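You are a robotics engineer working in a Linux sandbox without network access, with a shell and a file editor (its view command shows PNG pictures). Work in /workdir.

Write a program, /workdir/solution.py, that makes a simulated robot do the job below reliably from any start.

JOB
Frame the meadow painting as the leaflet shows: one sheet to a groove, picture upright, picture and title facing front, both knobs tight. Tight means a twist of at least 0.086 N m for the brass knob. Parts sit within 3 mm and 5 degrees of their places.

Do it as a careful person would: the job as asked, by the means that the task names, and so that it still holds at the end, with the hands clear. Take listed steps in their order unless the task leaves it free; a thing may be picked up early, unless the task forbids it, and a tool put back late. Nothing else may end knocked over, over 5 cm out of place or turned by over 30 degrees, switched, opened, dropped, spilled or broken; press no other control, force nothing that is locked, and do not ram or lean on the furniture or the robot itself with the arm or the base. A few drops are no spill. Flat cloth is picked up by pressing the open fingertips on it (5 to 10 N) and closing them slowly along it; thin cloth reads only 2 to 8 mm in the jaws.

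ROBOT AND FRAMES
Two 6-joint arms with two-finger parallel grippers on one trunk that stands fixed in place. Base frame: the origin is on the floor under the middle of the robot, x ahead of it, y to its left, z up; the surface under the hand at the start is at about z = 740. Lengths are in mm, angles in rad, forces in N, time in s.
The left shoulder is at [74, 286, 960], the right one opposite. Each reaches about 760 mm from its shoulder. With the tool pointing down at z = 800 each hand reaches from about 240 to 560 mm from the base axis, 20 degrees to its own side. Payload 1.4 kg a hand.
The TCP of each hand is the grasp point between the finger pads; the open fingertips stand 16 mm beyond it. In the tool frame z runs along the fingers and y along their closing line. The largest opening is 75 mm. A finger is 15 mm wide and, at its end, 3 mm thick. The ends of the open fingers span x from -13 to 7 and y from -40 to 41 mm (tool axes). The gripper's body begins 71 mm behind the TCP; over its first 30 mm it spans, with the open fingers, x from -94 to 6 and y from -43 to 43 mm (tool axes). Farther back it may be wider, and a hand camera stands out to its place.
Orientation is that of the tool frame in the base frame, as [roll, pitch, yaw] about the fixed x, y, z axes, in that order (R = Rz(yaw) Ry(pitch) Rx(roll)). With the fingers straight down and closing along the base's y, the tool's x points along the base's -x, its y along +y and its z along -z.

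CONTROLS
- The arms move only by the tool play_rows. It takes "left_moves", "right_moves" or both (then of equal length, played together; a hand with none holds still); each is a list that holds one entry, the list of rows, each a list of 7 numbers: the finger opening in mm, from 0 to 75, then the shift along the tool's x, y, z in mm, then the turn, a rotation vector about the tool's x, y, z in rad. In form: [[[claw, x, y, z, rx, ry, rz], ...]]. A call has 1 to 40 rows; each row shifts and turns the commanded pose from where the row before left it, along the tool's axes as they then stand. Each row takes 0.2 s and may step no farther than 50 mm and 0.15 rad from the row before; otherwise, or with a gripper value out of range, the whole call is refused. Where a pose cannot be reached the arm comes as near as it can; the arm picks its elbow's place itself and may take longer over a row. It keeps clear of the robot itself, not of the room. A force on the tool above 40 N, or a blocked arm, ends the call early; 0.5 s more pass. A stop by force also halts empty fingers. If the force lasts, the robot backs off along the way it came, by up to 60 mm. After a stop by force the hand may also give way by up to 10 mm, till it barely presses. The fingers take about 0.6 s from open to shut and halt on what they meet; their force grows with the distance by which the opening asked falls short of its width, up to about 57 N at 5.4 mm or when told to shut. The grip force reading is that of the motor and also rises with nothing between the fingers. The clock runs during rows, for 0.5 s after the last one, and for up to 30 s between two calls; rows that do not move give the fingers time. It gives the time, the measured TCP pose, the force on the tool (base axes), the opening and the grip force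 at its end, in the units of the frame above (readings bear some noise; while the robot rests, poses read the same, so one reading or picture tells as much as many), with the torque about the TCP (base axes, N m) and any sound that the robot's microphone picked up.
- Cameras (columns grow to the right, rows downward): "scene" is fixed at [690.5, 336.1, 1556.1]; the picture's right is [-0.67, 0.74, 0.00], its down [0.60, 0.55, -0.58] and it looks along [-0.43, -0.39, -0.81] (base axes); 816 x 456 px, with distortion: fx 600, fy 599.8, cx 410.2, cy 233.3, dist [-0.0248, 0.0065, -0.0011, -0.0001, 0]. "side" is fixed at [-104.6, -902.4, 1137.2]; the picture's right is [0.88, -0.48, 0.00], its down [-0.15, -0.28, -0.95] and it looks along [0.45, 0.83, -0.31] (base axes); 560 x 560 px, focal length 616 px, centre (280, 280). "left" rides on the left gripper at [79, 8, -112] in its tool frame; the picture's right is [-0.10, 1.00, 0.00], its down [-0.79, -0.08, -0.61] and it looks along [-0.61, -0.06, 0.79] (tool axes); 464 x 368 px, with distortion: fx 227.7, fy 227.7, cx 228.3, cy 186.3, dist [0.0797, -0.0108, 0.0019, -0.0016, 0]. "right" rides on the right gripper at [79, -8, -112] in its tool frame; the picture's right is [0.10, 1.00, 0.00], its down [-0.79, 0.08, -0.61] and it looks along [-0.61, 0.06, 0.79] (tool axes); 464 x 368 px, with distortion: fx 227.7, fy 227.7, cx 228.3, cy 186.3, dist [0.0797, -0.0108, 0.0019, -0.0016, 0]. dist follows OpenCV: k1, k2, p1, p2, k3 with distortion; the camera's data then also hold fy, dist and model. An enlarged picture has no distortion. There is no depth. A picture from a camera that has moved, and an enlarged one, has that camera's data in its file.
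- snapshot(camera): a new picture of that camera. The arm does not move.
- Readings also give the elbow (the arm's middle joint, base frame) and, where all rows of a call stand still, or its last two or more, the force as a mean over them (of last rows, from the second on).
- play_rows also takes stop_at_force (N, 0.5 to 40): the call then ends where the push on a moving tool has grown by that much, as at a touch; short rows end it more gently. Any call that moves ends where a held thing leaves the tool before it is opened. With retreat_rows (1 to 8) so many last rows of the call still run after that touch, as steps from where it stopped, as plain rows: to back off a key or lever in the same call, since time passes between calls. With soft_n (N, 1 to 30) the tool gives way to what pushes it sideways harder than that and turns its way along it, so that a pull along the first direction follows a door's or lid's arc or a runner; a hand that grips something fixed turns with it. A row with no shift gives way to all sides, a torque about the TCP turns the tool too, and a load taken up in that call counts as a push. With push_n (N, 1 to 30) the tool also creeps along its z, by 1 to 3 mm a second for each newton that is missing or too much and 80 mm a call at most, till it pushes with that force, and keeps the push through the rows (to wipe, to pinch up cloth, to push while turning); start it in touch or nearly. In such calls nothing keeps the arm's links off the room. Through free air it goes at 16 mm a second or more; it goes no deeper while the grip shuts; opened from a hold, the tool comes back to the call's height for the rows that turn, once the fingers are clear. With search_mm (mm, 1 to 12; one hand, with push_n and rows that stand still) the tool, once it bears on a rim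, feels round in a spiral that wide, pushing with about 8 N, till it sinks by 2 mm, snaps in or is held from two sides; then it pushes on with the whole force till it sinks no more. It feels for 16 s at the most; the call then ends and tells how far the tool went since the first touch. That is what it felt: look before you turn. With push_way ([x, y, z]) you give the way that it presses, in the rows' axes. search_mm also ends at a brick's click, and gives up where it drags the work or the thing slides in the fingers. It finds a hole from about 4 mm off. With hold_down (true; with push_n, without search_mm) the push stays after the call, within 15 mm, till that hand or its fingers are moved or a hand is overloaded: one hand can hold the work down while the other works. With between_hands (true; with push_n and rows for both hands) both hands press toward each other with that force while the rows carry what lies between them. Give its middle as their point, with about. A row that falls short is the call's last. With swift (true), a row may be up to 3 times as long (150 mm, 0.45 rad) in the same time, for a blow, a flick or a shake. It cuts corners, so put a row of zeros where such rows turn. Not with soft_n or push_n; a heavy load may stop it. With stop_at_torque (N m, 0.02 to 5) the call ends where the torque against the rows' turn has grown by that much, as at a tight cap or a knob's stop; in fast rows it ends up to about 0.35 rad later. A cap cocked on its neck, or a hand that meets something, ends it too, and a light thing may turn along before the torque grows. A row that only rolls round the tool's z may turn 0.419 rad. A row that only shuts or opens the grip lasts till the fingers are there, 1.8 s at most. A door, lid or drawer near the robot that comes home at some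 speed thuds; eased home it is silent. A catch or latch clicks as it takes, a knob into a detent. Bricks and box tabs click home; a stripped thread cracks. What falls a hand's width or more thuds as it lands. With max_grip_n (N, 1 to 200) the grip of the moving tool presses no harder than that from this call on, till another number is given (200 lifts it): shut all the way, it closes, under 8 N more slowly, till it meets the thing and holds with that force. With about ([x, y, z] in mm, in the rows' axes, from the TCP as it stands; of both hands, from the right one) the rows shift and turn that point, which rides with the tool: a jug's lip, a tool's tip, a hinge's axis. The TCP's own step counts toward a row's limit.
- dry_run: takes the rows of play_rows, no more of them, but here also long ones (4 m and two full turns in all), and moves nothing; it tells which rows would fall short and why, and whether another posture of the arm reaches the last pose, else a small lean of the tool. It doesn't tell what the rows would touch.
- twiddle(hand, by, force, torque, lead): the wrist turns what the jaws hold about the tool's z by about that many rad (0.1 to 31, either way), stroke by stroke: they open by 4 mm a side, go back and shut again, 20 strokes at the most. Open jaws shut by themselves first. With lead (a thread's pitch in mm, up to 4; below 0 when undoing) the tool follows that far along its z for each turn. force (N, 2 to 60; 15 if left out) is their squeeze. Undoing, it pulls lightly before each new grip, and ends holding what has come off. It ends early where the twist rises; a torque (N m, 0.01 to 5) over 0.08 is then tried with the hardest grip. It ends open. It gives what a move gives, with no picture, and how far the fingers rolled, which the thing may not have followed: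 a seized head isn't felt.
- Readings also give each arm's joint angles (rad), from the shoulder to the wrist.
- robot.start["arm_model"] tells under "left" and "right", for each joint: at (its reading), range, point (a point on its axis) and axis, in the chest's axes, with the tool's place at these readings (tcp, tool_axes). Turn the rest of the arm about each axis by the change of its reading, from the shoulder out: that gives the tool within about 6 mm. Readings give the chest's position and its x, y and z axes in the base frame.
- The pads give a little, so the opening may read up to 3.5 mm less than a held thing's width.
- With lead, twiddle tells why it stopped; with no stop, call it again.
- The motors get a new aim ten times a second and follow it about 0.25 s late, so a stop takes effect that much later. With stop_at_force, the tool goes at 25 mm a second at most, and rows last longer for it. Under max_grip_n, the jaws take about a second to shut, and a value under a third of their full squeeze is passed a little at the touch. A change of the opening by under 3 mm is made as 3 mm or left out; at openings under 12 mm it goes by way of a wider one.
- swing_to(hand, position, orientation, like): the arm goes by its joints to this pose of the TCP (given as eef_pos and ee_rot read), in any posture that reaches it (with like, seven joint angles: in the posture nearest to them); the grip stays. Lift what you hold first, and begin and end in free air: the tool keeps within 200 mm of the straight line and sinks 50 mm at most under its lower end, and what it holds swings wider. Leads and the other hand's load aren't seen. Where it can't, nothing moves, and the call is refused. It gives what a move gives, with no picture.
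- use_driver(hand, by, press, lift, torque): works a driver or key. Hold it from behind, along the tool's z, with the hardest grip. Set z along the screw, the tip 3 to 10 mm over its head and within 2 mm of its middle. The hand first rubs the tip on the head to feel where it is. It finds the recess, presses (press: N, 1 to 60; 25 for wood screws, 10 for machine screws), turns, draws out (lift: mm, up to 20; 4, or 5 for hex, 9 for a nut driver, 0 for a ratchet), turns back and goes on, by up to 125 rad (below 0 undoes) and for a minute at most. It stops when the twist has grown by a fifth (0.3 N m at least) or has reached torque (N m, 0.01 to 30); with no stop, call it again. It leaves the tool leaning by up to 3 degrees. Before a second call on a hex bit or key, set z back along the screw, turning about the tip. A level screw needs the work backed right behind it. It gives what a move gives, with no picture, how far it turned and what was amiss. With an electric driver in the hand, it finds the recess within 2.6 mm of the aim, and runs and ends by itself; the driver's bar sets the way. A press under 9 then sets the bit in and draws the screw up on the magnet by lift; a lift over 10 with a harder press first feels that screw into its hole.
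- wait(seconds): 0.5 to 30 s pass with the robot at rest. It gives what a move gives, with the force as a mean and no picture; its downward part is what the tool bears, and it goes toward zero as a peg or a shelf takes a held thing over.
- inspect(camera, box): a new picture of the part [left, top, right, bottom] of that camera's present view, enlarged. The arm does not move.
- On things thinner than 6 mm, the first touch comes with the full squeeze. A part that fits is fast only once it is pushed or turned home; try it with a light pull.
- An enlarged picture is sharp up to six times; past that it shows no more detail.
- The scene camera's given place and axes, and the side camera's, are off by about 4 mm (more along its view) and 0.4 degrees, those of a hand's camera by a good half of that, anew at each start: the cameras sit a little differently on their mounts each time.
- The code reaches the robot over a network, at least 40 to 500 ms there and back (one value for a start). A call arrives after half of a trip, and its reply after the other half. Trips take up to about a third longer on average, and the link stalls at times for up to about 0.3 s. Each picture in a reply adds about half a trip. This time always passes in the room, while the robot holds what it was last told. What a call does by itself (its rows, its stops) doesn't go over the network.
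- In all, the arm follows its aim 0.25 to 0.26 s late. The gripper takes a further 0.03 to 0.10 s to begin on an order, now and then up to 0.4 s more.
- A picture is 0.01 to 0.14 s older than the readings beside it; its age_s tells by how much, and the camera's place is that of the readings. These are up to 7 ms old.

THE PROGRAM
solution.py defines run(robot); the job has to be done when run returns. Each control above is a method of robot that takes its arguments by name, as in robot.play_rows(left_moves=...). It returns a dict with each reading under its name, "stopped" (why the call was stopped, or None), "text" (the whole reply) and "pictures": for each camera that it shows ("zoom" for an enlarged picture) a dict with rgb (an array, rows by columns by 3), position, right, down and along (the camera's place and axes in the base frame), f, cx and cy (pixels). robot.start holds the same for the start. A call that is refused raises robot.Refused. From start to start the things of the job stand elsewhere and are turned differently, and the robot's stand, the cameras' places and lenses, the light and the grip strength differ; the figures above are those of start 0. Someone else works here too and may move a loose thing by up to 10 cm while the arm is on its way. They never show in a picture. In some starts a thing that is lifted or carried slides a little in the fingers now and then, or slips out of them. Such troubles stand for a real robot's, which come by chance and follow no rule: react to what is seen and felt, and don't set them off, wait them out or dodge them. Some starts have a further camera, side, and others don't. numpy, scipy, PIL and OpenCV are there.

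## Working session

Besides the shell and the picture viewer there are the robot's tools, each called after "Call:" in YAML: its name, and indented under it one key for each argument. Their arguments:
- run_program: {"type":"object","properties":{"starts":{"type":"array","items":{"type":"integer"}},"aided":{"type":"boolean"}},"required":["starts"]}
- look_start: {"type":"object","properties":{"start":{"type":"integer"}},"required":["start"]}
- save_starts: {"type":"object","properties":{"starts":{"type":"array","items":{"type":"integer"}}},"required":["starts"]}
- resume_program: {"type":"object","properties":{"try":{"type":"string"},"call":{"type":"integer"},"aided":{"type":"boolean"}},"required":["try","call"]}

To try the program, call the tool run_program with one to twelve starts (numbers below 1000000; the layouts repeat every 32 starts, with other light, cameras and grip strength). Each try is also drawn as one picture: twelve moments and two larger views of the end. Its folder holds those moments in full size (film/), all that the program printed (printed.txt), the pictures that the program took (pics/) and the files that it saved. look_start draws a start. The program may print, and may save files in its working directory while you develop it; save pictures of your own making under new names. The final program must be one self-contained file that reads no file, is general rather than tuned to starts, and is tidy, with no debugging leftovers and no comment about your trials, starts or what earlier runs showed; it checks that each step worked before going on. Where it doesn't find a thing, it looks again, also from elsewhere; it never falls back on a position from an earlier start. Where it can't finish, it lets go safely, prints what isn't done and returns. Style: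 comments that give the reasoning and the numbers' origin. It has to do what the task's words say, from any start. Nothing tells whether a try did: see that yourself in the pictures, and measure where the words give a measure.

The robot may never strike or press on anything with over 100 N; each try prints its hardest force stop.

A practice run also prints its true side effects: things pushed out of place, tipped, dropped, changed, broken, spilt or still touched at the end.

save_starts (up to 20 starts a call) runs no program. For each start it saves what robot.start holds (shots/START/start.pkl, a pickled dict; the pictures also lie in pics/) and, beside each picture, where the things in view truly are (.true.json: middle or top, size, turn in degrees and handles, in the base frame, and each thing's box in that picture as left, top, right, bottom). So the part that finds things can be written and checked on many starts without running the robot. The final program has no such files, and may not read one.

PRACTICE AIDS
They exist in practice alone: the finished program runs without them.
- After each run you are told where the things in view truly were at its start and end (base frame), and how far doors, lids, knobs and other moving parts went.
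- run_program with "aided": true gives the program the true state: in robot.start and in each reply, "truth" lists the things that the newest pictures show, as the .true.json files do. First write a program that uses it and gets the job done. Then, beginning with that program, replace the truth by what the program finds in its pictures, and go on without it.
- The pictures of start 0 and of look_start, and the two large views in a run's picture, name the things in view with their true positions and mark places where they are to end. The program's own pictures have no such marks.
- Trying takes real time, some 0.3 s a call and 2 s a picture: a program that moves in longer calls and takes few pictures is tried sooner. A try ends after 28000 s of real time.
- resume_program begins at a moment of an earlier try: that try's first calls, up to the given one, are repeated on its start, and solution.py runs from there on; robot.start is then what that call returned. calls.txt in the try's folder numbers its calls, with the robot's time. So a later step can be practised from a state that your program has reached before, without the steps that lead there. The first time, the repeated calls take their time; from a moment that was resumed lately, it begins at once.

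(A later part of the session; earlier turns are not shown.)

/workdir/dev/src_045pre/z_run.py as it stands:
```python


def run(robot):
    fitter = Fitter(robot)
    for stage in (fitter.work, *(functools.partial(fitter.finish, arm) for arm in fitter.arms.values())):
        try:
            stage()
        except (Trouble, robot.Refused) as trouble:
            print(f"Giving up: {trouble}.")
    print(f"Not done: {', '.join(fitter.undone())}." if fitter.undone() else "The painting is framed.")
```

```bash
cd /workdir; cat dev/src/e_grasps.py dev/src/f_bench.py
```

```text
# ---------------------------------------------------------------------------
# How each part may be held, and where it belongs
# ---------------------------------------------------------------------------

class Grasps:
    """Poses of the tool in a part's frame, with the width between the pads and a cost for being awkward."""

    def __init__(self, tools=(), widths=(), costs=(), fits=()):
        self.tools, self.widths = np.reshape(tools, (-1, 4, 4)), np.reshape(widths, -1)
        self.costs, self.fits = np.reshape(costs, -1), np.reshape(fits, -1).astype(bool)

    def __getitem__(self, pick):
        return Grasps(self.tools[pick], self.widths[pick], self.costs[pick], self.fits[pick])

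    def add(self, spots, closing, width, tilts, toward=-Z, cost=0.0, fits=True):
        """The fingertips reach as far as the spots. Flat pads let the tool tilt only about their closing line.

        `fits` tells whether the part can be put in its place from such a hold, or only be carried.
        """
        for spot, sign, tilt in itertools.product(np.array(spots, float), (1, -1), tilts):
            along = rot(closing * tilt * DEG) @ toward
            axes = np.c_[np.cross(sign * closing, along), sign * closing, along]
            pad, tips = axes @ (-2, 0, 9), np.array([(-6, 0, 16), (6, 0, 16)]) @ axes.T
            tool = frame(axes, spot - pad + toward * (pad @ toward - (tips @ toward).max()))
            self.tools, self.widths = np.r_[self.tools, [tool]], np.r_[self.widths, width]
            self.costs = np.r_[self.costs, cost + abs(tilt) / 60 + np.linalg.norm(spot[:2]) / 100]
            self.fits = np.r_[self.fits, fits]
        return self


TILTS = range(-60, 61, 10)
SHEET_HOLD = 14.0  # so deep the fingers reach over a sheet's upper edge


def post_grasps():
    grasps = Grasps()
    for closing, width, across, depth in ((X, 32, Y, 20), (Y, 20, X, 32)):
        grasps.add([(0, 3, POST_HEIGHT - 26)], closing, width, TILTS, cost=0.3 * closing[1])
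        for side, z in itertools.product((-1, 1), (50, 70, 90, 110, 130)):
            grasps.add([(0, 3, z) + 9 * side * across], closing, width, range(-45, 46, 15), side * across, cost=1.0)
        # If it has fallen beside something, the fingers may only reach 8 mm down its sides.
        for side, z in itertools.product((-1, 1), (20, 60, 100, 140)):
            spot = (0, 3, z) + (8 - depth / 2) * side * across
            grasps.add([spot], closing, width, (-30, 0, 30), side * across, cost=3, fits=False)
    return grasps


def rail_grasps():
    grasps = Grasps().add([(0, y, 7) for y in (-25, 0, 25)], X, 32, range(-40, 41, 10))
    for side in (-1, 1):
        # For a rail on its side: from that side, at an end, where the tenon is not in the way.
        grasps.add([(3 * side, y, 10) for y in (-43, 43)], Z, 20, range(-45, 46, 15), -side * X, fits=False)
        # Askew, by two edges, for a rail that lies out of an upright hand's reach.
        askew = rot(side * 15 * DEG * Y)
        grasps.add([(0, y, 6) for y in (-25, 25)], askew @ X, 34.5, range(-40, 41, 20), askew @ -Z, cost=2, fits=False)
    return grasps.add([(0, y, 16) for y in (-43, 43)], X, 32, range(-45, 46, 15), Z, fits=False)


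def top_grasps():
    grasps = Grasps().add([(0, y, 4) for y in (-45, -22, 0, 22, 45)], X, 32, TILTS)
    # Lying on a side or upside down.
    for toward, closing, width in ((X, Z, 20), (-X, Z, 20), (Z, X, 32)):
        spots = [(0, y, 10) + 6 * toward for y in (-45, 45)]
        grasps.add(spots, closing, width, range(-45, 46, 15), toward, fits=False)
    return grasps


def title_grasps():
    # By its ends; tilted away from the plate's side, the hand would stand in the frame.
    grasps = Grasps().add([(0, 0, 2.5)], Y, 68, range(-70, -34, 5))
    grasps.add([(1, 0, 1)], Y, 68, range(-30, 61, 15), fits=False)
    # Lying on its back, or on its plate.
    grasps.add([(-3, 0, 2.5)], Y, 68, range(-70, -44, 5), cost=0.5)
    grasps.add([(5, 0, 6.5)], Y, 68, range(-60, 61, 15), X, fits=False)
    grasps.add([(-2, 0, 6.5)], Y, 68, range(-60, 61, 15), rot(120 * DEG * Y) @ -Z, fits=False)
    # Across, where there is no room at its ends. Only the strip below the plate is parallel to the back.
    grasps.add([(0, y, -3) for y in (-22, 0, 22)], X, 16, range(-60, 61, 15), cost=2, fits=False)
    return grasps.add([(5.5, y, 4) for y in (-12, 12)], Z, 24, range(-60, 61, 15), X, cost=2, fits=False)


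def knob_grasps():
    grasps = Grasps()
    for angle in range(0, 180, 20):
        grasps.add([(0, 0, 2)], rot(Z * angle * DEG) @ X, 18, range(-40, 41, 10))
    # For a knob on its side, the fingertips go just past its axis.
    return grasps.add([(0, -4.5, 7)], X, 18, range(-40, 71, 10), -Y, cost=1)


GRASPS = {
    # One finger goes into a mortise, the other round the foot's end.
    "foot": Grasps().add([(FRAME_X, side * 82.7, -6) for side in (-1, 1)], Y, 24.6, range(-40, 41, 10)),
    "bottom rail": rail_grasps(), "top rail": top_grasps(), "title block": title_grasps(),
    **dict.fromkeys(POSTS, post_grasps()), **dict.fromkeys(KNOBS, knob_grasps()),
    **dict.fromkeys(SHEETS, Grasps().add([(0, y, SHEET_HEIGHT - SHEET_HOLD) for y in (-42, -22, 0, 22, 42)], X, 2,
                                         range(-80, 81, 10)))}

# Holds for the other hand to keep a part by: the lower end of a tall one, and the middle of the title block.
RELAYS = {**dict.fromkeys(POSTS, Grasps().add([(0, 3, 12)], X, 32, range(-60, 61, 30), Z, fits=False)),
          **dict.fromkeys(SHEETS, Grasps().add([(0, 0, SHEET_HOLD + 6)], X, 2, range(-60, 61, 30), Z, fits=False)),
          "title block": Grasps().add([(0, 0, -3)], X, 16, range(-30, 31, 15), fits=False)}
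STROKE_HOLDS = [Grasps().add([(0, 0, 2)], X, 18, [tilt])[0] for tilt in sorted(range(-40, 41, 10), key=abs)]
SMALL = KNOBS + ["title block"]  # too small to be handed over to a grasp that fits them
TALL = POSTS + SHEETS  # they do not stand by themselves
BOARD_SPOTS = [(-62, 80, 0), (-50, 20, 0), (0, 30, 0), (-20, -40, 0)]  # on the board, clear of its slots

FLIP = turn(Z, 180)
TOP_Z = POST_HEIGHT + TOP_HEIGHT
# Each part's place in the foot's frame. The first upright and the first knob go to the right.
SEATS = {POSTS[0]: shift(FRAME_X, -POST_Y), POSTS[1]: shift(FRAME_X, POST_Y) @ FLIP, "bottom rail": shift(FRAME_X),
         **{name: shift(FRAME_X + (1.5 - k) * GROOVE_PITCH, 0, RAIL_FLOOR) for k, name in enumerate(SHEETS)},
         "top rail": shift(FRAME_X, 0, POST_HEIGHT),
         KNOBS[0]: shift(FRAME_X, -POST_Y, TOP_Z), KNOBS[1]: shift(FRAME_X, POST_Y, TOP_Z), "title block": shift(-29.7)}
# How far a part slides into its seat: the length of the tenon, the groove or the stud.
DEPTHS = {**dict.fromkeys(POSTS, POST_TENON), "bottom rail": RAIL_TENON, "title block": TITLE_TENON,
          **dict.fromkeys(SHEETS, POST_HEIGHT - RAIL_FLOOR),
          "top rail": STUD_HEIGHT, **dict.fromkeys(KNOBS, STUD_HEIGHT - TOP_HEIGHT)}

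# The hand does not fit between the uprights, so it leans to the front with the bottom rail, which rolls over
# its front edge into the slot when it is let go.
RAIL_ROLL = 38.0

# The points that have to meet an opening, in the part's frame.
SPOTS = {**dict.fromkeys(POSTS, [(0, 0, -POST_TENON)]), **dict.fromkeys(KNOBS, [(0, 0, 0)]),
         **dict.fromkeys(SHEETS, [(0, y, 0) for y in span(0, SHEET_WIDTH)]), "title block": [(0, 0, -TITLE_TENON)],
         "top rail": [(0, -POST_Y, 0), (0, POST_Y, 0)], "bottom rail": [(0, y, 0) for y in span(0, RAIL_LENGTH)]}
# Where shut fingertips press home the parts that are let go early. Behind its middle, the press also rights the rail.
PRESSES = {"bottom rail": Grasps().add([(5, y, RAIL_FLOOR) for y in (-5, 5)], Y, 0, range(-60, -29, 5)),
           **dict.fromkeys(SHEETS, Grasps().add([(0, y, SHEET_HEIGHT) for y in (-20, 0, 20)], X, 0, TILTS)
                           .add([(0, 0, SHEET_HEIGHT)], Y, 0, range(-30, 31, 10)))}


def ways(name):
    """Each way into a part's seat, as poses in the foot's frame: from where it waits to where the hand lets go."""
    seat = SEATS[name]
    # An upright can slide a long way in the fingers without falling out, so it waits higher up.
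    above = shift(z=DEPTHS[name] + (32 if name in POSTS else 12)) @ seat
    if name in SHEETS:
        # The studs leave a sheet only 5 mm a side, so it waits in front of them. The fingers are thicker than the
        # gap to the next sheet, so they let go early, and the groove guides the sheet the rest of the way.
        return [np.array([shift(-30) @ above, above, shift(z=80) @ seat, shift(z=SHEET_HOLD + 2.5) @ seat])]
    if name in KNOBS:
        return [np.array([above, shift(z=THREAD) @ seat]) @ turn(Z, angle) for angle in range(0, 360, 40)]
    found = np.array([above, blend(above, seat, 0.5), seat])
    if name == "bottom rail":
        rolled = seat @ shift(-18.6, 0, 0.5) @ turn(Y, -RAIL_ROLL) @ shift(16)
        found = np.array([shift(-42, 0, 45) @ rolled, shift(z=45) @ rolled, rolled])
    return [found, found @ FLIP] if name.endswith("rail") else [found]


def stands(name):
    """The poses in which a part may be set down at the origin: upright, unless it is tall, or on a side."""
    poses = [np.eye(4)] * (name not in POSTS)
    poses += [turn(X, 90)] * (name in POSTS + KNOBS) + [turn(Y, 90)] * (name in POSTS or name in SLOTS)
    return [shift(z=max(-carry(pose, SHAPES[name].corners)[:, 2].min(), 0)) @ pose for pose in poses]


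def open_width(name, width):
    """The opening on the way to and from a part: 3 mm a side in the foot's mortise, else up to 7.

    A sheet may lean either way in the rack, by 5 mm at its top.
    """
    return np.minimum(width + (7 if name == "foot" else 30 if name in SHEETS else 14), 75)


# ---------------------------------------------------------------------------
# What is known of the bench, and planning on it
# ---------------------------------------------------------------------------

BACK_OFF = 32.0  # the hand comes to a part, and leaves it, by this far along its fingers
LIFT = 32.0  # enough to draw any part out of its slot
GOOD = 0.45  # an ease from which on a move has all the room that it needs
BEADS = {name: shape.beads() for name, shape in SHAPES.items()}


class Trouble(Exception):
    """A step did not go as planned."""


class Bench:
    """Each thing's pose is kept in the frame of its holder: the table (None), another thing or a hand."""

    def __init__(self, start):
        self.arms = {hand: Arm(start, hand) for hand in HANDS}
        self.poses, self.holder = {"slab": np.eye(4)}, {"slab": None}
        self.lost = set(SHAPES) - {"slab", *STORED}  # not yet, or no longer, known to be at their poses
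        self.random = np.random.default_rng(0)

    @property
    def margin(self):
        """The distance to keep from everything on the way: enough to pass over a part that lies somewhere unknown."""
        return 35.0 if self.lost else 12.0

    def known(self):
        """The things that have a pose and are not in a hand."""
        return [name for name in self.holder if self.chain(name)[0] in self.holder]

    def unexplored(self):
        return [name for name in LARGE if name not in self.holder]

    def chain(self, name):
        return [] if name is None else self.chain(self.holder.get(name)) + [name]

    def pose(self, name):
        first, *rest = self.chain(name)
        return (self.arms[first].pose() if first in HANDS else self.poses[first]) @ place(self.poses, rest)

    def put(self, name, pose, holder=None):
        self.poses[name], self.holder[name] = rigid(pose), holder

    def things(self, holder):
        return [name for name in self.holder if self.holder[name] == holder]

    def other(self, arm):
        return self.arms[HANDS[arm.hand == HANDS[0]]]

    # Keeping clear -----------------------------------------------------------

    def gaps(self, name, points):
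        """Distance of these points of a thing from the nearest other thing that does not stand on it."""
        others = [thing for thing in self.known() if name not in self.chain(thing)]
        return np.min([SHAPES[thing].gap(carry(inv(self.pose(thing)), points)) for thing in others], axis=0)

    def tool_balls(self, arm):
        """The balls of the hand and of what it holds."""
        balls = [hand_balls(arm.opening)]
        for name in self.things(arm.hand):
            balls.append(np.c_[carry(self.poses[name], BEADS[name]), np.zeros(len(BEADS[name]))])
        return np.concatenate(balls)

    def company(self, arm, postures=None):
        """The balls of an arm as it stands and will soon stand, or at these postures, for the other arm to keep off."""
        postures = np.array([arm.joints, *arm.ahead]) if postures is None else postures
        middles, radii = arm.balls(postures, self.tool_balls(arm))
        return middles.reshape(-1, 3), np.tile(radii, len(middles))

    def clearance(self, arm, joints, tool_balls, ignore=(), company=None):
        """For each posture, the least distance from the things, from the arm's own links and from the company."""
        if len(joints) > 150:  # in portions, to spare memory
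            return np.concatenate([self.clearance(arm, part, tool_balls, ignore, company)
                                   for part in np.array_split(joints, len(joints) // 100 + 1)])
        middles, radii = arm.balls(joints, tool_balls)
        outer, tool = slice(6, None), slice(len(arm.limbs), None)  # the first six balls stay high above the bench
        gaps = [(UNEXPLORED if self.unexplored() else SURROUNDINGS).gap(middles[:, outer]) - radii[outer]]
        for name in self.known():
            if name not in ignore:
                gaps.append(SHAPES[name].gap(carry(inv(self.pose(name)), middles[:, outer])) - radii[outer])
        for k in range(6):
            gaps.append(np.linalg.norm(middles[:, tool] - middles[:, k, None], axis=2) - radii[tool] - radii[k])
        if company is not None:
            gaps.append(between(middles, *company) - radii)
        return np.min([gap.min(axis=1) for gap in gaps], axis=0)

    def path(self, arm, goal):
        """Postures from the present one to the goal, with free straight ways between them: a lazy road map."""
        balls, company = self.tool_balls(arm), self.company(self.other(arm))
        ends = np.array([arm.joints, goal])
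        tight = self.clearance(arm, ends, balls, company=company)
        if not tight[1] > -1:
            return None

        def free(a, b):
            way = np.linspace(a, b, int(np.linalg.norm((a - b) * LEVERS) / 10) + 3)
            # At its ends the way is closer to things than the margin, and has to draw away from them.
            need = np.minimum((tight - 1.5 + 0.12 * cdist(way * LEVERS, ends * LEVERS)).min(axis=1), margin)
            return all((self.clearance(arm, way[k::3], balls, company=company) > need[k::3]).all() for k in (1, 0, 2))

        # A held part may have slid in the fingers, so a way with room for that is sought first.
        roomy = [(200, 30)] if self.things(arm.hand) else []
        for count, margin in roomy + [(count, self.margin) for count in (150, 400, 1000)]:
            if free(*ends):
                return ends
            nodes = np.r_[ends, self.stops(arm, ends, count)]
            nodes = nodes[np.r_[True, True, self.clearance(arm, nodes[2:], balls, company=company) > margin]]
            # The power makes short, likely free edges cheaper than long ones.
            lengths, known = cdist(nodes * LEVERS, nodes * LEVERS) ** 1.4, set()
            for _ in range(count):
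                before = dijkstra(lengths, indices=0, return_predecessors=True)[1]
                if before[1] < 0:
                    break
                route = [1]
                while route[0] != 0:
                    route.insert(0, before[route[0]])
                for a, b in zip(route, route[1:]):
                    if (a, b) not in known and not free(nodes[a], nodes[b]):
                        lengths[a, b] = lengths[b, a] = 0
                        break
                    known.add((a, b))
                else:
                    for k in range(len(route) - 2, 0, -1):
                        if free(nodes[route[k - 1]], nodes[route[k + 1]]):
                            del route[k]
                    return nodes[route]
        return None

    def stops(self, arm, ends, count):
        """Postures to pass through: some above and beside the ends, some scattered about the line between them."""
        near = frame(np.tile(np.eye(3), (count, 1, 1)), self.random.normal((0, 0, 50), 40, (count, 3)))
        near = arm.solve(near @ arm.pose(ends)[self.random.integers(2, size=count)])
        wide = ends[0] + self.random.random((2 * count, 1)) * (ends[1] - ends[0])
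        wide += self.random.normal(0, 0.45, wide.shape) * self.random.random((2 * count, 1))
        stops = np.r_[near[:count // 3], wide]
        return stops[arm.room(stops) > 0.05][:count]

    # Choosing holds ----------------------------------------------------------

    def ease(self, arm, name, way, grasps):
        """How well each grasp does for a part that goes this way: 1 with room to spare, below 0 not at all.

        At the way's last pose the hand also has to come or leave along its fingers.
        """
        steps = [pose @ grasps.tools for pose in way]
        steps += [steps[-1] @ shift(z=-BACK_OFF * part) for part in (0.5, 1)]
        joints = arm.solve(np.concatenate(steps)).reshape(len(steps), -1, 6)
        ease = np.minimum(arm.room(joints).min(axis=0) / 0.2 - 0.15, 1)
        for width in np.unique(grasps.widths[ease > 0]):
            pick = (ease > 0) & (grasps.widths == width)
            # A stud fits between fingers that are open for a sheet, so there the narrower openings count as well.
            openings = [open_width(name, width)] + [width, width + 14] * (name in SHEETS)
            balls = np.unique(np.concatenate([hand_balls(opening) for opening in openings]), axis=0)
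            gap = self.clearance(arm, joints[:, pick].reshape(-1, 6), balls, [name])
            # Fingertips come within two or three millimetres of a top or a neighbour in most holds.
            ease[pick] = np.minimum(ease[pick], 0.5 + gap.reshape(len(steps), -1).min(axis=0) / 2)
        return ease

    def taking(self, arm, name, pose=None, grasps=None):
        pose = self.pose(name) if pose is None else pose
        return self.ease(arm, name, [shift(z=LIFT) @ pose, pose], grasps or GRASPS[name])

    def fitting(self, arm, name, grasps=None):
        """Ease of each grasp (columns) for putting the part in its place by each of its ways (rows)."""
        grasps = grasps or GRASPS[name]
        return np.where(grasps.fits, [self.ease(arm, name, self.pose("foot") @ way, grasps) for way in ways(name)], -1)

    def stroke(self, name):
        """The longest clockwise turn of a knob on its stud: its length in degrees, the arm, the grasp at its start."""
        best, seat = (0, None, None), self.pose("foot") @ SEATS[name]
        circle = frame(rot(np.arange(0, -360, -10)[:, None] * DEG * Z))
        for arm, hold in itertools.product(self.arms.values(), STROKE_HOLDS):
            turned = Grasps(circle @ hold.tools, *np.tile([hold.widths, hold.costs, hold.fits], 36))
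            free = self.ease(arm, name, [shift(z=THREAD) @ seat, shift(z=1.5) @ seat], turned) > 0.3
            joints = arm.solve(seat @ turned.tools)
            linked = free & np.roll(free, -1) & (np.abs(joints - np.roll(joints, -1, axis=0)).max(axis=1) < 0.5)
            runs = [np.argmin(np.r_[np.roll(linked, -k), False]) for k in range(36)]
            # The holds come with the most upright first; past half a turn, a longer stroke is no reason to lean more.
            best = max(best, (min(10 * max(runs), 180), arm, turned[np.argmax(runs)]), key=lambda plan: plan[0])
        return best

    def best_hold(self, name, pose=None):
        """Ease, arm and grasp with which one hand takes the part and puts it in its place."""
        eases = {arm: np.minimum(self.taking(arm, name, pose), self.fitting(arm, name).max(axis=0))
                 for arm in self.arms.values()}
        return self.choose(GRASPS[name], eases)

    def choose(self, grasps, eases):
        arm = max(eases, key=lambda arm: merit(eases[arm], grasps).max())
        best = merit(eases[arm], grasps).argmax()
        return eases[arm][best], arm, grasps[best]

    def meeting(self, name, giver, holds, eases, relay=False):
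        """Plan a hand-over from one of these holds: its ease, the hold, the other hand's grasp, the part's pose.

        In a relay the other hand only keeps the part till the first one takes it back with a better grasp.
        """
        taker, grasps, best = self.other(giver), (RELAYS if relay else GRASPS)[name], (-1, None, None, None)
        if relay:
            fitting = np.full(len(grasps.tools), self.fitting(giver, name).max())
        else:
            fitting = self.fitting(taker, name).max(axis=0)
        # The best pairs are much alike; some chance in the order brings different ones to the fore.
        pairs = np.add.outer(merit(eases, holds), merit(fitting, grasps))
        pairs += self.random.normal(0, 0.04, pairs.shape)
        order = zip(*np.unravel_index(np.argsort(-pairs, axis=None), pairs.shape))
        gap = 4 if self.holder[name] in HANDS else 8  # till the part is in the hand, its hold may come out otherwise
        apart_enough = ((a, b) for a, b in order
                        if min(eases[a], fitting[b]) > 0 and hands_gap(name, holds[a], grasps[b]) > gap)
        for a, b in itertools.islice(apart_enough, 30):
            if min(eases[a], fitting[b]) > best[0]:
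                ease, pose = self.mid_air(name, giver, holds[a], grasps[b])
                best = max(best, (min(ease, eases[a], fitting[b]), holds[a], grasps[b], pose), key=lambda plan: plan[0])
            if best[0] > GOOD:
                break
        return best

    def mid_air(self, name, giver, hold, grasp, count=2000):
        """Ease and pose of a place for the part, between the arms and above the things, that suits both holds."""
        taker, middle = self.other(giver), (hold.tools[0, :3, 3] + grasp.tools[0, :3, 3]) / 2
        low, high = (270, -130, 960), (450, 130, 1130)
        turns = Rotation.random(count, random_state=self.random).as_matrix()
        spots = self.random.uniform(low, high, (count, 3))
        for scatter in (0.25, 0.12, None):
            poses = frame(turns, spots - turns @ middle)
            joints = [np.array([arm.solve(poses @ held.tools[0] @ shift(z=-back)) for back in (0, BACK_OFF)])
                      for arm, held in ((giver, hold), (taker, grasp))]
            room = np.minimum(giver.room(joints[0]), taker.room(joints[1])).min(axis=0)
            if scatter is None or np.sort(room)[-15] > 0.2:
                break
            best = np.repeat(np.argsort(-room)[:40], count // 40)
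            turns = rot(self.random.normal(0, scatter, (count, 3))) @ turns[best]
            spots = np.clip(spots[best] + self.random.normal(0, 150 * scatter, (count, 3)), low, high)
        beads = np.c_[carry(inv(hold.tools[0]), BEADS[name]), np.zeros(len(BEADS[name]))]
        wide = [hand_balls(open_width(name, held.widths[0])) for held in (hold, grasp)]
        for k in np.argsort(-room)[np.arange(25) ** 2 // 3 + np.arange(25)]:
            if room[k] < 0.05:
                break
            limbs, radii = giver.balls(joints[0][:1, k], wide[0][:0])
            theirs, sizes = taker.balls(joints[1][:1, k], wide[1][:0])
            gaps = [self.clearance(giver, joints[0][:, k], np.r_[wide[0], beads], [name], (theirs[0], sizes)),
                    self.clearance(taker, joints[1][:, k], wide[1], [name], (limbs[0], radii))]
            if np.min(gaps) > 20:
                return room[k] / 0.2 - 0.15, poses[k]
        return -1, None

    def stopover(self, name, arm, holds, eases):
        """Plan to stand the part somewhere so that it can be taken anew: ease, the hold, the part's pose."""
        known = [carry(self.pose(base), SHAPES[base].corners)[:, :2] for base in ("foot", "board", "rack")]
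        # Only the table round these three is known to be there.
        rim, best, later = ConvexHull(np.concatenate(known)).equations, (-1, None, None), self.finished(name)
        spots = self.random.uniform(self.pose("foot")[:2, 3] - 400, self.pose("foot")[:2, 3] + 400, (1200, 2))
        spots = [(x, y, TABLE_Z) for x, y in spots[(spots @ rim[:, :2].T + rim[:, 2]).max(axis=1) < 35]]
        spots += [tuple(spot) for spot in carry(self.pose("board"), BOARD_SPOTS)] * 10
        for spot, stand in zip(self.random.permutation(spots), itertools.cycle(stands(name))):
            pose = level(*spot, self.random.uniform(-180, 180)) @ stand
            if self.gaps(name, carry(shift(z=12) @ pose, BEADS[name])).min() < 10:
                continue
            setting = np.minimum(eases, self.taking(arm, name, pose, holds))
            pick = merit(setting, holds).argmax()
            if setting[pick] > max(best[0], 0):
                ease = min(setting[pick], later.best_hold(name, pose)[0])
                best = max(best, (ease, holds[pick], pose), key=lambda plan: plan[0])
                if best[0] > GOOD:
                    break
        return best

    def finished(self, name):
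        """The bench as it will be when it is this part's turn."""
        later = copy.copy(self)
        later.poses, later.holder = dict(self.poses), dict(self.holder)
        for part in itertools.takewhile(name.__ne__, SEATS):
            later.put(part, SEATS[part], "foot")
        return later

    def changes(self, name, relay=True):
        """The planners for a change of grip, plainest first, each with the ease from which on it is not needed."""
        found = [(self.meeting, GOOD)] * (name not in SMALL) + [(self.stopover, GOOD)] * (name not in TALL)
        if relay and name in RELAYS:
            found.append((functools.partial(self.meeting, relay=True), GOOD * (name in TALL)))
        return found

    def first_hold(self, name):
        """Ease, arm and grasp to take a part with: straight to its place if that is easy, else by a change of grip."""
        plans = [self.best_hold(name)]
        taking = {arm: self.taking(arm, name) for arm in self.arms.values()}
        for change, enough in self.changes(name):
            for arm in sorted(taking, key=lambda arm: -taking[arm].max()):
                if max(plan[0] for plan in plans) < enough and taking[arm].max() > 0:
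                    ease, hold = change(name, arm, GRASPS[name], taking[arm])[:2]
                    # A change of grip is a risk of its own.
                    plans.append((ease - 0.15 * (ease < GOOD), arm, hold))
        return max(plans, key=lambda plan: plan[0])

    # Choosing where to look from ---------------------------------------------

    def lookouts(self, arm, target, distances, count=5000):
        """Free postures, with the camera's pose, at which the target shows above the fingers in the picture."""
        draw = self.random.uniform
        up, around = np.arcsin(draw(0.3, 1, count)), draw(0, 2 * np.pi, count)
        sight = -np.c_[np.cos(up) * np.cos(around), np.cos(up) * np.sin(around), np.sin(up)]
        ray = unit(np.c_[draw(-0.3, 0.3, count), draw(-0.45, -0.25, count), np.ones(count)])
        onto = unit(np.cross(ray, sight)) * np.arccos((ray * sight).sum(axis=1))[:, None]
        eyes = target - sight * draw(*distances, (count, 1))
        cameras = frame(rot(sight * draw(-np.pi, np.pi, (count, 1))) @ rot(onto), eyes)
        joints = arm.solve(cameras @ inv(arm.camera()))
        keep = arm.room(joints) > 0.08
        gaps = self.clearance(arm, joints[keep], self.tool_balls(arm), company=self.company(self.other(arm)))
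        keep[keep] = gaps > self.margin + 8
        return joints[keep], cameras[keep]


def between(points, middles, radii):
    """Distance of each point from the nearest of these balls."""
    gaps = np.full(points.shape[:-1], np.inf)
    for size in np.unique(np.ceil(radii / 3)):
        pick = np.ceil(radii / 3) == size
        gaps = np.minimum(gaps, cKDTree(middles[pick]).query(points, distance_upper_bound=200)[0] - radii[pick].max())
    return gaps


def merit(eases, grasps):
    return np.minimum(eases, 0.7) - 0.12 * grasps.costs - 10 * (eases <= 0)


def hands_gap(name, hold, grasp):
    """Distance between two hands on one part, also while one of them comes or leaves with its fingers open."""
    balls = [hand_balls(open_width(name, held.widths[0])) for held in (hold, grasp)]
    gaps = []
    for backs in ((0, 0), (0, BACK_OFF), (BACK_OFF, 0)):
        a, b = (carry(held.tools[0] @ shift(z=-back), its[:, :3])
                for held, back, its in zip((hold, grasp), backs, balls))
        gaps.append((cdist(a, b) - balls[0][:, 3:] - balls[1][:, 3]).min())
        if gaps[-1] < 0:
            break
    return min(gaps)
```

```bash
cd /workdir; cat dev/src/i_job.py | sed -n 1,330p
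```

```text
# ---------------------------------------------------------------------------
# Taking, handing over and fitting the parts
# ---------------------------------------------------------------------------

AWAY = shift(z=-BACK_OFF)
# The play of the parts in the frame. An upright has 0.4 mm in its mortise, and tilts at a touch.
PLAY = {**dict.fromkeys(POSTS, spread((0.3, 0.3, 0.15), (0.6, 0.5, 1))), "bottom rail": spread(0.3, 0.2),
        "top rail": spread((1, 1, 0.3), (0.3, 0.5, 0.5))}
# How far from its seat a part may be when it has been let go.
LEEWAY = {**dict.fromkeys(SEATS, spread((1, 1, 1.5), 0.7)), "bottom rail": spread((1.5, 0.5, 1.5), (0.5, 6, 0.7)),
          **dict.fromkeys(SHEETS, spread((0.4, 0.6, 4), (0.7, 0.2, 0.3)))}
TIGHT = 0.086  # N m
# On a knob the pads slip at 0.0055 N m for each newton of grip: the light grip gives 0.07 N m, the first firm one 0.2.
LIGHT_GRIP, FIRM_GRIPS = 12, [36] * 8 + [45] * 4 + [200] * 4


def vagueness(information):
    """The doubt in mm that this information leaves about some spots. Their height matters least."""
    return np.sqrt(np.einsum("sii,i->s", np.linalg.inv(information + np.eye(3) / 3 ** 2), [1, 1, 0.25]).mean())


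class Fitter(Seeker):

    def __init__(self, robot):
        super().__init__(robot)
        self.tight = set()  # the knobs that have been tightened

    def hold(self, name):
        """The present hold on a part, as a list of one grasp."""
        return Grasps(inv(self.poses[name]), self.grasp[name].widths, 0, self.grasp[name].fits)

    def loose(self, name):
        """The doubts about a part that is not in a hand, and about what it stands on."""
        holder = self.holder[name]
        if holder is None:
            return {name: lying(2.5, 1) if name == "foot" else spread(2, 2)}
        if name in SHEETS:
            # The fingers set a sheet upright as they shut, so its lean does not matter.
            return {holder: lying(2, 0.6)}
        return {name: PLAY[name] if name in POSTS else lying(2, 2), holder: lying(2, 0.6)}

    def take(self, arm, name, grasp):
        tool, width = grasp.tools[0], grasp.widths[0]
        start = self.pose(name) @ tool
        self.make_way(arm, [start @ AWAY, start, shift(z=LIFT) @ start])
        self.set_claw(arm, open_width(name, width))
        self.travel(arm, arm.solve(start @ AWAY)[0])
        holder, focus = self.holder[name], around(carry(self.pose(name), SHAPES[name].corners), 20)
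        self.look([arm.hand], self.loose(name), focus, self.family(holder) if holder else ())
        self.close_on(arm, name, grasp)
        if name != "foot":
            arm.trail = [shift(z=LIFT) @ arm.pose(arm.goal)]
            self.glide(arm, *arm.trail, stride=5)

    def close_on(self, arm, name, grasp):
        target = self.pose(name) @ grasp.tools[0]
        self.settle(arm, target @ shift(z=-0.8 * BACK_OFF), 1.5, run_up=[target @ AWAY])
        self.settle(arm, target, 1.0, rounds=3)
        pose = self.pose(name)
        self.set_claw(arm, 0, max_grip_n=200)
        if not self.grips(arm, grasp):
            self.lost |= set() if self.holder[name] in HANDS else set(self.loose(name))
            raise Trouble(f"the {arm.hand} hand missed the {name}")
        # The pads centre the part between them and turn its faces their way.
        tool = grasp.tools[0]
        off = untwist(inv(arm.pose()) @ pose @ tool) * (1, 0, 1, 0, 1, 0)
        face = Y if name in KNOBS else tool[:3, 1].round() @ tool[:3, :3]
        self.put(name, twist(off) @ shift(z=16) @ frame(rot(np.cross(face, Y))) @ shift(z=-16) @ inv(tool), arm.hand)
        self.grasp[name], arm.trail = grasp, []

    def let_go(self, arm, name, holder, room=75):
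        pose, width = self.pose(name), self.grasp[name].widths[0]
        self.set_claw(arm, min(open_width(name, width), width + room))
        self.put(name, pose if holder is None else inv(self.pose(holder)) @ pose, holder)
        self.back_off(arm)

    def back_off(self, arm):
        arm.trail, arm.ahead = [arm.pose(arm.goal) @ AWAY], []
        self.glide(arm, *arm.trail, stride=6)

    def hand_over(self, giver, name, grasp, pose):
        taker = self.other(giver)
        self.travel(giver, giver.solve(pose @ inv(self.poses[name]))[0])
        self.set_claw(taker, open_width(name, grasp.widths[0]))
        self.travel(taker, taker.solve(self.pose(name) @ grasp.tools[0] @ AWAY)[0])
        self.look(HANDS, {name: self.slide(name), giver.hand: HAND_DOUBT})
        width = self.grasp[name].widths[0]
        self.close_on(taker, name, grasp)
        self.set_claw(giver, open_width(name, width))
        self.back_off(giver)

    # Fitting -----------------------------------------------------------------

    def site(self, name, side=0):
        """The foot's pose. For what goes on the uprights, it is turned and shifted as their tops are, or one side's."""
        foot, seat = self.pose("foot"), SEATS[name]
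        if not seat[2, 3]:
            return foot
        side = np.sign(seat[1, 3]) or side
        tops = np.array([carry(self.poses[post], (0, 0, seat[2, 3] + DEPTHS[name])) for post in POSTS])
        middle, across = (1 - side, 1 + side) @ tops / 2, np.arctan2(*(tops[1] - tops[0])[:2]) / DEG
        return foot @ level(*middle[:2], 0, -across) @ shift(-FRAME_X, -side * POST_Y)

    def framework(self, name, doubt):
        """This doubt about a part, and the doubts about the foot and the other wooden parts on it."""
        for post in set(POSTS) & set(self.things("foot")):
            # Left alone an upright settles, so what was last seen of its tilt only counts in part.
            self.poses[post] = blend(SEATS[post], self.poses[post], 0.6)
        others = [part for part in self.things("foot") if part in PLAY and part != name]
        return {name: doubt, "foot": lying(1.2, 0.4), **{part: PLAY[part] for part in others}}

    def measure(self, arm, name):
        """Fit the held part and the frame. The free hand looks from new sides till no direction is left in doubt."""
        observer, doubts = self.other(arm), self.framework(name, self.slide(name))
        spots, views, known, fit = carry(self.pose(name), SPOTS[name]), [], np.zeros((1, 3, 3)), None

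        def promise(camera, lens):
            return self.view(camera, lens, list(doubts), [lens.pose]).insight(self.all_poses(), name, spots)

        def shoot(camera):
            picture = self.picture(camera, around(spots, 26))
            # The observer may move on, so each of its pictures has an error of its own.
            eye = [picture.pose, f"picture {len(views)}"] if camera == observer.hand else None
            views.append(self.view(camera, picture, list(doubts), eye))

        for camera in (arm.hand, observer.hand, *self.fixed):
            told = promise(camera, self.lens(camera))
            if np.einsum("sii->s", told).max() > 3:  # a fifth of what a good view tells
                shoot(camera)
                known = known + told
        for _ in range(3):
            # Two good views that are 40 degrees apart leave 0.8 mm.
            if vagueness(known) > (0.55 if self.failures else 0.8) and self.watch(
                    observer, spots.mean(axis=0), lambda lens: 4 * vagueness(known + promise(observer.hand, lens)),
                    limit=4 * 0.85 * vagueness(known)):
                shoot(observer.hand)
            elif fit:
                break
            if not views:
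                raise Trouble(f"no camera can see the {name}")
            fit = self.match(views, {**doubts, arm.hand: HAND_DOUBT})
            known = sum(view.insight(fit.poses(), name, spots, found=True) for view in views)
        self.believe(fit)

    def tools(self, name, poses, side=0):
        """The tool's poses at which the held part has these poses in the frame of its site."""
        return self.site(name, side) @ np.array(poses) @ inv(self.poses[name])

    def steer(self, arm, name, *poses, side=0, stride=2):
        self.glide(arm, *self.tools(name, poses, side), stride=stride)

    def aim_at(self, arm, name, start, pose, point, side=0, check=None):
        """Come from the start and bring that point of the part to where it is at this pose, as the cameras see it."""
        onward, miss = unit(pose[:3, 3] - start[:3, 3]), np.inf
        for _ in range(4):
            first, last = self.tools(name, [start, pose], side)
            self.settle(arm, last, 0.7, carry(self.poses[name], point), [first])
            if np.linalg.norm(miss) < 2:  # so small a correction needs no new look
                return
            self.measure(arm, name)
            if check:
                check()
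            miss = carry(inv(self.site(name, side)) @ self.pose(name), point) - carry(pose, point)
            if np.linalg.norm(np.cross(miss, onward)) < 0.8 and abs(miss @ onward) < 1.5:
                return

    def lag(self, arm, onward):
        """How far the hand stays short of where it was sent, along a direction in the foot's frame."""
        return (arm.pose(arm.goal) - arm.pose())[:3, 3] @ self.pose("foot")[:3, :3] @ onward

    def above(self, name):
        """Height of a part over its seat."""
        return (inv(self.pose("foot")) @ self.pose(name))[2, 3] - SEATS[name][2, 3]

    def wiggle(self, arm, name, pose, radius):
        """Bear down with 3 N on a part that is stuck at this pose, and work it round in a circle."""
        # A command that simply lay deeper would push the part aside by more than half as much as down.
        strain = arm.strain(carry(self.poses[name], np.mean(SPOTS[name], axis=0)), -3 * Z)
        circle = [shift(*rot(k * Z) @ X * radius) @ pose for k in range(7)]
        self.glide(arm, *self.tools(name, [pose, *circle, pose]), stride=2, strain=strain)

    def insert(self, arm, name, way):
        """Lower a part with tenons or holes into its seat. Their tapers catch it from 1.7 mm off."""
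        depth, seat = DEPTHS[name], shift(z=SEATS[name][2, 3] - way[-1][2, 3]) @ way[-1]

        def make_sure(engaged):
            # A part that is in after all would lift the frame, so it takes a look to say that it is not.
            if self.above(name) > depth - engaged:
                self.measure(arm, name)
            if self.above(name) > depth - engaged:
                raise Trouble(f"the {name} did not go in")

        self.steer(arm, name, shift(z=depth + 10) @ seat, stride=6)
        self.aim_at(arm, name, shift(z=depth + 10) @ seat, shift(z=depth + 3) @ seat, np.mean(SPOTS[name], axis=0))
        self.steer(arm, name, shift(z=depth - 4.5) @ seat)
        if self.above(name) > depth - 2.5:
            self.wiggle(arm, name, shift(z=depth - 1.5) @ seat, 2.5)
        make_sure(1.7)
        if name not in KNOBS:
            self.steer(arm, name, shift(z=-2) @ seat, stride=2.5)
            if self.above(name) > 1:
                self.wiggle(arm, name, shift(z=-1) @ seat, 2)
            make_sure(4.5)  # from there on it cannot topple
        self.steer(arm, name, shift(z=-1) @ way[-1])

    def thread(self, arm, name, mouth, gate, width):
        """Get a part in between the uprights, where it has 1 mm of room a side at most.

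        Tipped by 5 degrees, it goes in by one corner; that pushes its upright aside to make room for the other. At
        the pose `mouth` the part's leading edge lies along the y of the `gate`, and it goes on against the gate's z.
        """
        def tipped(side, out, height, degrees=5):
            pivot = gate @ shift(0, side * width / 2)
            return pivot @ shift(0, side * out, height) @ turn(X, -degrees * side) @ inv(pivot) @ mouth

        def corner(side):
            return carry(inv(mouth) @ gate, (0, side * width / 2, 0))

        def advance(pose, side):
            self.steer(arm, name, pose, side=side)
            if self.lag(arm, -gate[:3, 2]) > 3.8:  # friction alone makes up to 2 mm
                raise Trouble(f"a corner of the {name} met an upright")

        def check(side, depth):
            post = POSTS[side > 0]
            across, _, height = carry(inv(self.pose(post) @ inv(SEATS[post]) @ gate) @ self.pose(name), corner(side))
            if height > -depth or name in SHEETS and abs(across) > GROOVE_PITCH / 2:
                raise Trouble(f"a corner of the {name} missed its way")

        side = max((-1, 1), key=lambda side: arm.room(arm.solve(self.tools(name, [tipped(side, -2.5, 4)])))[0])
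        self.steer(arm, name, tipped(side, 0, 12, 0), stride=10)
        self.aim_at(arm, name, tipped(side, -2.5, 11), tipped(side, -2.5, 4), corner(side), side)
        advance(tipped(side, -2.5, -4.5), side)
        self.aim_at(arm, name, tipped(side, 1.5, -3), tipped(side, 1.5, -6), corner(-side), -side,
                    check=lambda: check(side, 2.5))
        advance(tipped(side, 1.5, -14.5), -side)
        self.steer(arm, name, tipped(side, 1, -20, 1))
        self.measure(arm, name)
        check(side, 10)
        check(-side, 10)

    def fit_sheet(self, arm, name, way):
        mouth = shift(z=DEPTHS[name]) @ SEATS[name]
        self.thread(arm, name, mouth, mouth, SHEET_WIDTH)
        tips = carry(self.tools(name, way[-1]), [(-6, 0, 16), (6, 0, 16)])[:, 2].min()
        # However the sheet sits in the fingers, their tips stop just above the sheets that are in.
        end = shift(z=FOOT_Z + RAIL_FLOOR + SHEET_HEIGHT + 3.5 - tips) @ way[-1]
        self.steer(arm, name, shift(z=-30) @ mouth, end, stride=7)

    def fit_rail(self, arm, name, way):
        corners = carry(way[1], SHAPES[name].corners)
        lead = corners[corners[:, 0].argmax()]
        gate = shift(FRAME_X - 16, 0, lead[2]) @ turn(Y, -90)
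        self.thread(arm, name, shift(FRAME_X - 16 - lead[0]) @ way[1], gate, RAIL_LENGTH)
        self.steer(arm, name, way[1], shift(z=12) @ way[-1], stride=3)
        self.aim_at(arm, name, shift(z=12) @ way[-1], shift(z=5) @ way[-1], (0, 0, -RAIL_TENON))
        self.steer(arm, name, shift(z=-1) @ way[-1])
        self.set_claw(arm, open_width(name, 32))
        # The front finger follows the rail up to where its front face belongs, which pushes the tenon into the slot.
        # Meanwhile the hand leans farther, or it would meet an upright and tip the frame.
        tool = inv(self.pose("foot")) @ arm.pose()
        tip = min(carry(tool, [(0, side * arm.opening / 2, 16) for side in (-1, 1)]), key=lambda tip: tip[0])
        self.glide(arm, *(self.pose("foot") @ shift(x, tip[1], 7) @ turn(Y, -more) @ shift(*-tip) @ tool
                          for x, more in ((tip[0] + 2, 2), (FRAME_X - 14, 9))), stride=1.5)

    def fit_part(self, arm, name):
        way = ways(name)[self.fitting(arm, name, self.hold(name))[:, 0].argmax()]
        tools = self.tools(name, way)
        tools = np.r_[tools, tools[-1:] @ AWAY]
        self.make_way(arm, tools)
        self.travel(arm, arm.solve(tools[0])[0])
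        arm.ahead = arm.solve(tools)
        self.measure(arm, name)
        (self.fit_sheet if name in SHEETS else self.fit_rail if name == "bottom rail" else self.insert)(arm, name, way)
        self.let_go(arm, name, "foot", 14)
        self.check(name)
        if name not in PRESSES and not self.seated(name):
            self.lost.add(name)  # it may be the wrong way round, which takes a closer look to tell
            raise Trouble(f"the {name} does not sit right")

    def check(self, name):
        """See how a part sits that should now be in its seat."""
        self.poses[name] = shift(z=THREAD * (name in KNOBS)) @ SEATS[name]
        focus = around(carry(self.pose(name), SHAPES[name].corners), 12)
        self.look(self.lenses, self.framework(name, LEEWAY[name]), focus)

    def press(self, name):
        """Press a part home with shut fingertips: from 7 mm past its seat, the soft arm does so with about 4 N."""
        way = np.array([shift(z=z) @ SEATS[name] for z in (-7, 0, max(self.above(name), 0) + 10)])
        eases = {arm: self.ease(arm, name, self.pose("foot") @ way[1:], PRESSES[name]) for arm in self.arms.values()}
        ease, arm, push = self.choose(PRESSES[name], eases)
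        if ease <= 0:
            raise Trouble(f"no hand can press the {name} home")
        end, _, start = self.pose("foot") @ way @ push.tools[0]
        self.make_way(arm, [start @ AWAY, start, end])
        self.set_claw(arm, 0)
        self.travel(arm, arm.solve(start @ AWAY)[0])
        self.look([arm.hand], {"foot": lying(1.2, 0.4)}, beside=POSTS)
        end, _, start = self.pose("foot") @ way @ push.tools[0]
        self.settle(arm, start, 1)
        self.glide(arm, end, stride=3)
        self.retreat(arm)
        self.set_claw(arm, 40)
        self.check(name)

    # The knobs ---------------------------------------------------------------

    def knob_gap(self, arm, name):
        """Look at a knob on its stud; how far it stands above the top rail."""
        doubts = {name: spread((0.3, 0.3, 1), (0.5, 0.5, 0)), "foot": lying(2, 0.7)}
        self.look([arm.hand], doubts, carry(self.pose(name), 3 * BEADS[name]), ["top rail"])
        return self.poses[name][2, 3] - self.poses["top rail"][2, 3] - TOP_HEIGHT

    def screw(self, name):
        """Run a knob down with a grip so light that it slips at the stop; then tighten it with a firmer one."""
        length, arm, grasp = self.stroke(name)
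        if length < 40:
            raise Trouble(f"no hand can turn the {name}")
        wide = open_width(name, grasp.widths[0])

        def tool(degrees):
            # Toward the end the fingertips stay up, clear of the rail.
            spot = shift(*self.poses[name][:2, 3], max(self.poses[name][2, 3] - 0.5, TOP_Z + 2))
            return self.pose("foot") @ spot @ turn(Z, -degrees) @ grasp.tools[0]

        def swing(start, end):
            self.glide(arm, *map(tool, np.linspace(start, end, int(abs(end - start) / 7) + 2)[1:]), rest=0)
```

```bash
cd /workdir; cat dev/src/i_job.py | sed -n 331,560p; cat dev/src/z_run.py
```

```text
        def centre():
            gap = self.knob_gap(arm, name)
            self.settle(arm, tool(0), 1.2)
            return gap

        def work(grip, ends):
            """Turn on to each of these angles with this grip, or with none; the mean torque read at them."""
            if grip:
                self.set_claw(arm, 0, max_grip_n=grip)
                if not self.grips(arm, grasp):
                    raise Trouble(f"the {arm.hand} hand missed the {name}")
            torques = []
            for start, end in zip((0, *ends), ends):
                swing(start, end)
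                torques.append(self.reply[arm.hand + "_ft_torque"][2])
            self.set_claw(arm, wide)
            swing(ends[-1], 0)
            return np.mean(torques)

        self.make_way(arm, [tool(0) @ AWAY, *map(tool, range(0, length + 1, 30))])
        self.set_claw(arm, wide)
        self.travel(arm, arm.solve(tool(0) @ AWAY)[0])
        self.knob_gap(arm, name)
        self.settle(arm, tool(0) @ shift(z=-15), 1.2)
        self.settle(arm, tool(0), 1.2)
        gaps = [np.inf, centre()]
        # The gap is seen to about 0.4 mm, so a small one that no longer shrinks also means that the knob is down.
        while gaps[-1] > 0.35 and not gaps[-2] - 0.25 < gaps[-1] < 1.2:
            if len(gaps) > 12:
                raise Trouble(f"the {name} does not run down")
            for _ in range(int(min(gaps[-1] + 0.2, 1.2) / PITCH * 360 / length) + 1):
                work(LIGHT_GRIP, [length])
            gaps.append(centre())
        # Short strokes, since this twist is nearly enough to turn the frame. The joints' friction is taken off it.
        ends, twists = range(7, 43, 7), [0.0]
        friction = work(0, ends)
        for grip in FIRM_GRIPS:
            twists.append(work(grip, ends) - friction)
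            if min(twists[-2:]) > TIGHT + 0.03:
                self.tight.add(name)
                return self.back_off(arm)
            centre()
        raise Trouble(f"the {name} does not get tight")

    # Making ready ------------------------------------------------------------

    def foot_goal(self):
        """The place nearest to the handiest one that the foot can slide to, clear of all things."""
        foot, others = self.pose("foot"), [name for name in self.things(None) if name != "foot"]

        def room(poses):
            beads = carry(poses, BEADS["foot"])
            return np.array([SHAPES[name].gap(carry(inv(self.pose(name)), beads)).min(axis=-1) for name in others])

        goals = [level(x, foot[1, 3] + y, FOOT_Z, angle)
                 for x in range(380, 560, 10) for y in range(-40, 41, 10) for angle in range(-12, 13, 4)]
        need = np.minimum(room(foot[None]) - 1, 14)  # it ends up to 6 mm from where it is sent
        for goal in sorted(goals, key=lambda goal: unhandy(goal) + apart(goal, foot)[0] / 200):
            if (room(np.array([blend(foot, goal, part) for part in (1, 0.8, 0.6, 0.4, 0.2)])) > need).all():
                return goal
        return foot

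    def draw_foot(self):
        """Slide the foot to a handier place, lifted just enough to take most of its weight."""
        goal = self.foot_goal()
        if unhandy(self.pose("foot")) < max(unhandy(goal) + 0.5, 1):
            return
        way = [shift(z=2) @ blend(self.pose("foot"), goal, part) for part in (0, 0.25, 0.5, 0.75, 1)]
        eases = {arm: np.minimum(self.taking(arm, "foot"), self.ease(arm, "foot", way, GRASPS["foot"]))
                 for arm in self.arms.values()}
        ease, arm, grasp = self.choose(GRASPS["foot"], eases)
        if ease <= 0:
            return
        self.take(arm, "foot", grasp)
        hold = inv(self.poses["foot"])
        # Under the foot's weight the hand sags by about 6 mm, and friction holds it back by about as much.
        beyond = shift(*5 * unit(goal[:3, 3] - self.pose("foot")[:3, 3])) @ goal @ hold
        self.glide(arm, shift(z=10) @ arm.pose(arm.goal), shift(z=10) @ beyond, beyond, stride=4)
        self.leave_foot(arm)
        self.look([arm.hand], {"foot": lying(3, 2)})

    def leave_foot(self, arm):
        self.relax(arm)
        self.let_go(arm, "foot", None)
        self.put("foot", level(*self.pose("foot")[:2, 3], FOOT_Z, heading(self.pose("foot"))))

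    def fetch_early(self, name):
        """Stand a part at a handier place if it could not be taken well once the frame is up."""
        if self.holder[name] not in HANDS:
            later = self.finished(name).first_hold(name)[0]
            if later > GOOD - 0.15:
                return
            plans = [(*self.stopover(name, arm, GRASPS[name], self.taking(arm, name)), arm)
                     for arm in self.arms.values()]
            ease, hold, _, arm = max(plans, key=lambda plan: plan[0])
            if ease <= max(later, 0):
                return
            self.take(arm, name, hold)
        arm = self.arms[self.holder[name]]
        ease, _, pose = self.stopover(name, arm, self.hold(name), np.ones(1))
        if ease <= 0:
            raise Trouble(f"there is no place for the {name}")
        self.set_down(arm, name, pose)

    def set_down(self, arm, name, pose):
        tool = pose @ inv(self.poses[name])
        self.make_way(arm, [shift(z=LIFT) @ tool, tool, tool @ AWAY])
        self.travel(arm, arm.solve(shift(z=LIFT) @ tool)[0])
        self.look([arm.hand], {name: self.slide(name)})
        tool = pose @ inv(self.poses[name])
        self.settle(arm, shift(z=5) @ tool, 1)
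        self.glide(arm, shift(z=-1.5) @ tool, stride=2)
        self.let_go(arm, name, None)
        self.put(name, pose)
        self.locate(name)  # it may have toppled

    # The whole job -----------------------------------------------------------

    def seated(self, name):
        """Whether a part was last seen in its place; a knob may still be at the top of its thread."""
        if self.holder.get(name) != "foot" or name in self.lost:
            return False
        if name in KNOBS:
            return np.linalg.norm(self.poses[name][:3, 3] - SEATS[name][:3, 3]) < THREAD + 2
        ways_round = [SEATS[name]] + [SEATS[name] @ FLIP] * name.endswith("rail")
        far, angle = np.min([apart(self.poses[name], way) for way in ways_round], axis=0)
        # The top rail goes along with the uprights' tilt.
        return far < (5 if name == "top rail" else 2.2) and abs(self.above(name)) < 2.2 and angle < 3.5

    def bring(self, name):
        """Get a part into its place, changing the grip on the way as often as it takes."""
        for _ in range(8):
            if self.seated(name):
                return self.screw(name) if name in KNOBS else None
            if self.holder[name] == "foot" and name in PRESSES:
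                self.press(name)
            elif self.holder[name] not in HANDS:
                ease, arm, grasp = self.first_hold(name)
                if ease <= 0:
                    raise Trouble(f"there is no way to take the {name}")
                self.take(arm, name, grasp)
            else:
                self.pass_on(self.arms[self.holder[name]], name)
        raise Trouble(f"the {name} does not stay in its place")

    def pass_on(self, arm, name):
        """Fit a held part if that is easy from this hold, else hand it over or set it down."""
        hold = self.hold(name)
        direct = self.fitting(arm, name, hold).max()
        plans = [(direct + 0.15, functools.partial(self.fit_part, arm, name))]
        for change, enough in self.changes(name, bool(hold.fits[0]) or name in SMALL):
            # Anything but a plain hand-over takes two more grips, so it has to be clearly needed.
            if max(ease for ease, _ in plans) < min(enough, GOOD - 0.15 * (change != self.meeting)):
                ease, _, *plan = change(name, arm, hold, np.ones(1))
                step = self.set_down if change == self.stopover else self.hand_over
                plans.append((ease, functools.partial(step, arm, name, *plan)))
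        ease, step = max(plans, key=lambda plan: plan[0])
        if ease <= 0:
            raise Trouble(f"there is no way to fit the {name}")
        step()

    def withdraw(self, arm):
        """Back a hand out of whatever it was doing."""
        if "foot" in self.things(arm.hand):
            self.leave_foot(arm)
        for held in self.things(arm.hand):
            if arm.claw > 0:
                self.let_go(arm, held, None)
        self.retreat(arm)

    def persist(self, step, *arguments, tries=10):
        """Do a step, once all things are found. After a mishap, get the hands clear and begin it anew."""
        for self.failures in range(tries):
            try:
                for arm in self.arms.values() if self.failures else ():
                    self.withdraw(arm)
                for name in SHAPES:  # the large things come first
                    if name in self.lost:
                        self.locate(name)
                return step(*arguments)
            except (Trouble, self.robot.Refused, ValueError) as trouble:  # the last is numpy's, where nothing fits
                print(f"Trouble: {trouble}.")
        raise Trouble(f"{tries} tries at one step have failed")

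    def work(self):
        self.explore()
        self.persist(self.draw_foot)
        self.persist(self.fetch_early, "title block")
        for name in SEATS:
            self.persist(self.bring, name)

    def undone(self):
        return [name for name in SEATS if not self.seated(name) or name in KNOBS and name not in self.tight]

    def put_away(self, arm, name):
        """Stand a held part back where it is kept, or else on any free spot."""
        hold = self.hold(name)
        homes = [self.pose(holder) @ pose for holder, pose in self.berths(name) if holder != "foot"]
        homes = [pose for pose in homes if self.taking(arm, name, pose, hold)[0] > 0 and self.room_for(name, pose)]
        pose = homes[0] if homes else self.stopover(name, arm, hold, np.ones(1))[2]
        if pose is None:
            raise Trouble(f"there is no place for the {name}")
        self.set_down(arm, name, pose)

    def finish(self, arm):
        """Leave a hand empty and clear of everything."""
        self.withdraw(arm)
        for name in self.things(arm.hand):
            self.put_away(arm, name)
        self.park(arm)


def unhandy(foot):
    """How far a pose of the foot is from where both hands reach all of the frame; up to 1 is good enough."""
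    x, y = foot[:2, 3]
    return max((432 - x) / 14, (x - 432) / 30) + max(abs(y) - 60, 0) / 150 + abs(heading(foot)) / 14


def succeeds(step, *arguments):
    """Whatever goes wrong in a step, the hands still have to let go afterwards."""
    try:
        step(*arguments)
    except Exception as trouble:
        print(f"Stopped: {trouble}.")
        return False
    return True


def run(robot):
    fitter = Fitter(robot)
    succeeds(fitter.work)
    for arm in fitter.arms.values():
        if not any(succeeds(fitter.finish, arm) for _ in range(3)):
            print(f"The {arm.hand} hand is not clear.")
    print(f"Not done: {', '.join(fitter.undone())}." if fitter.undone() else "The painting is framed.")
```

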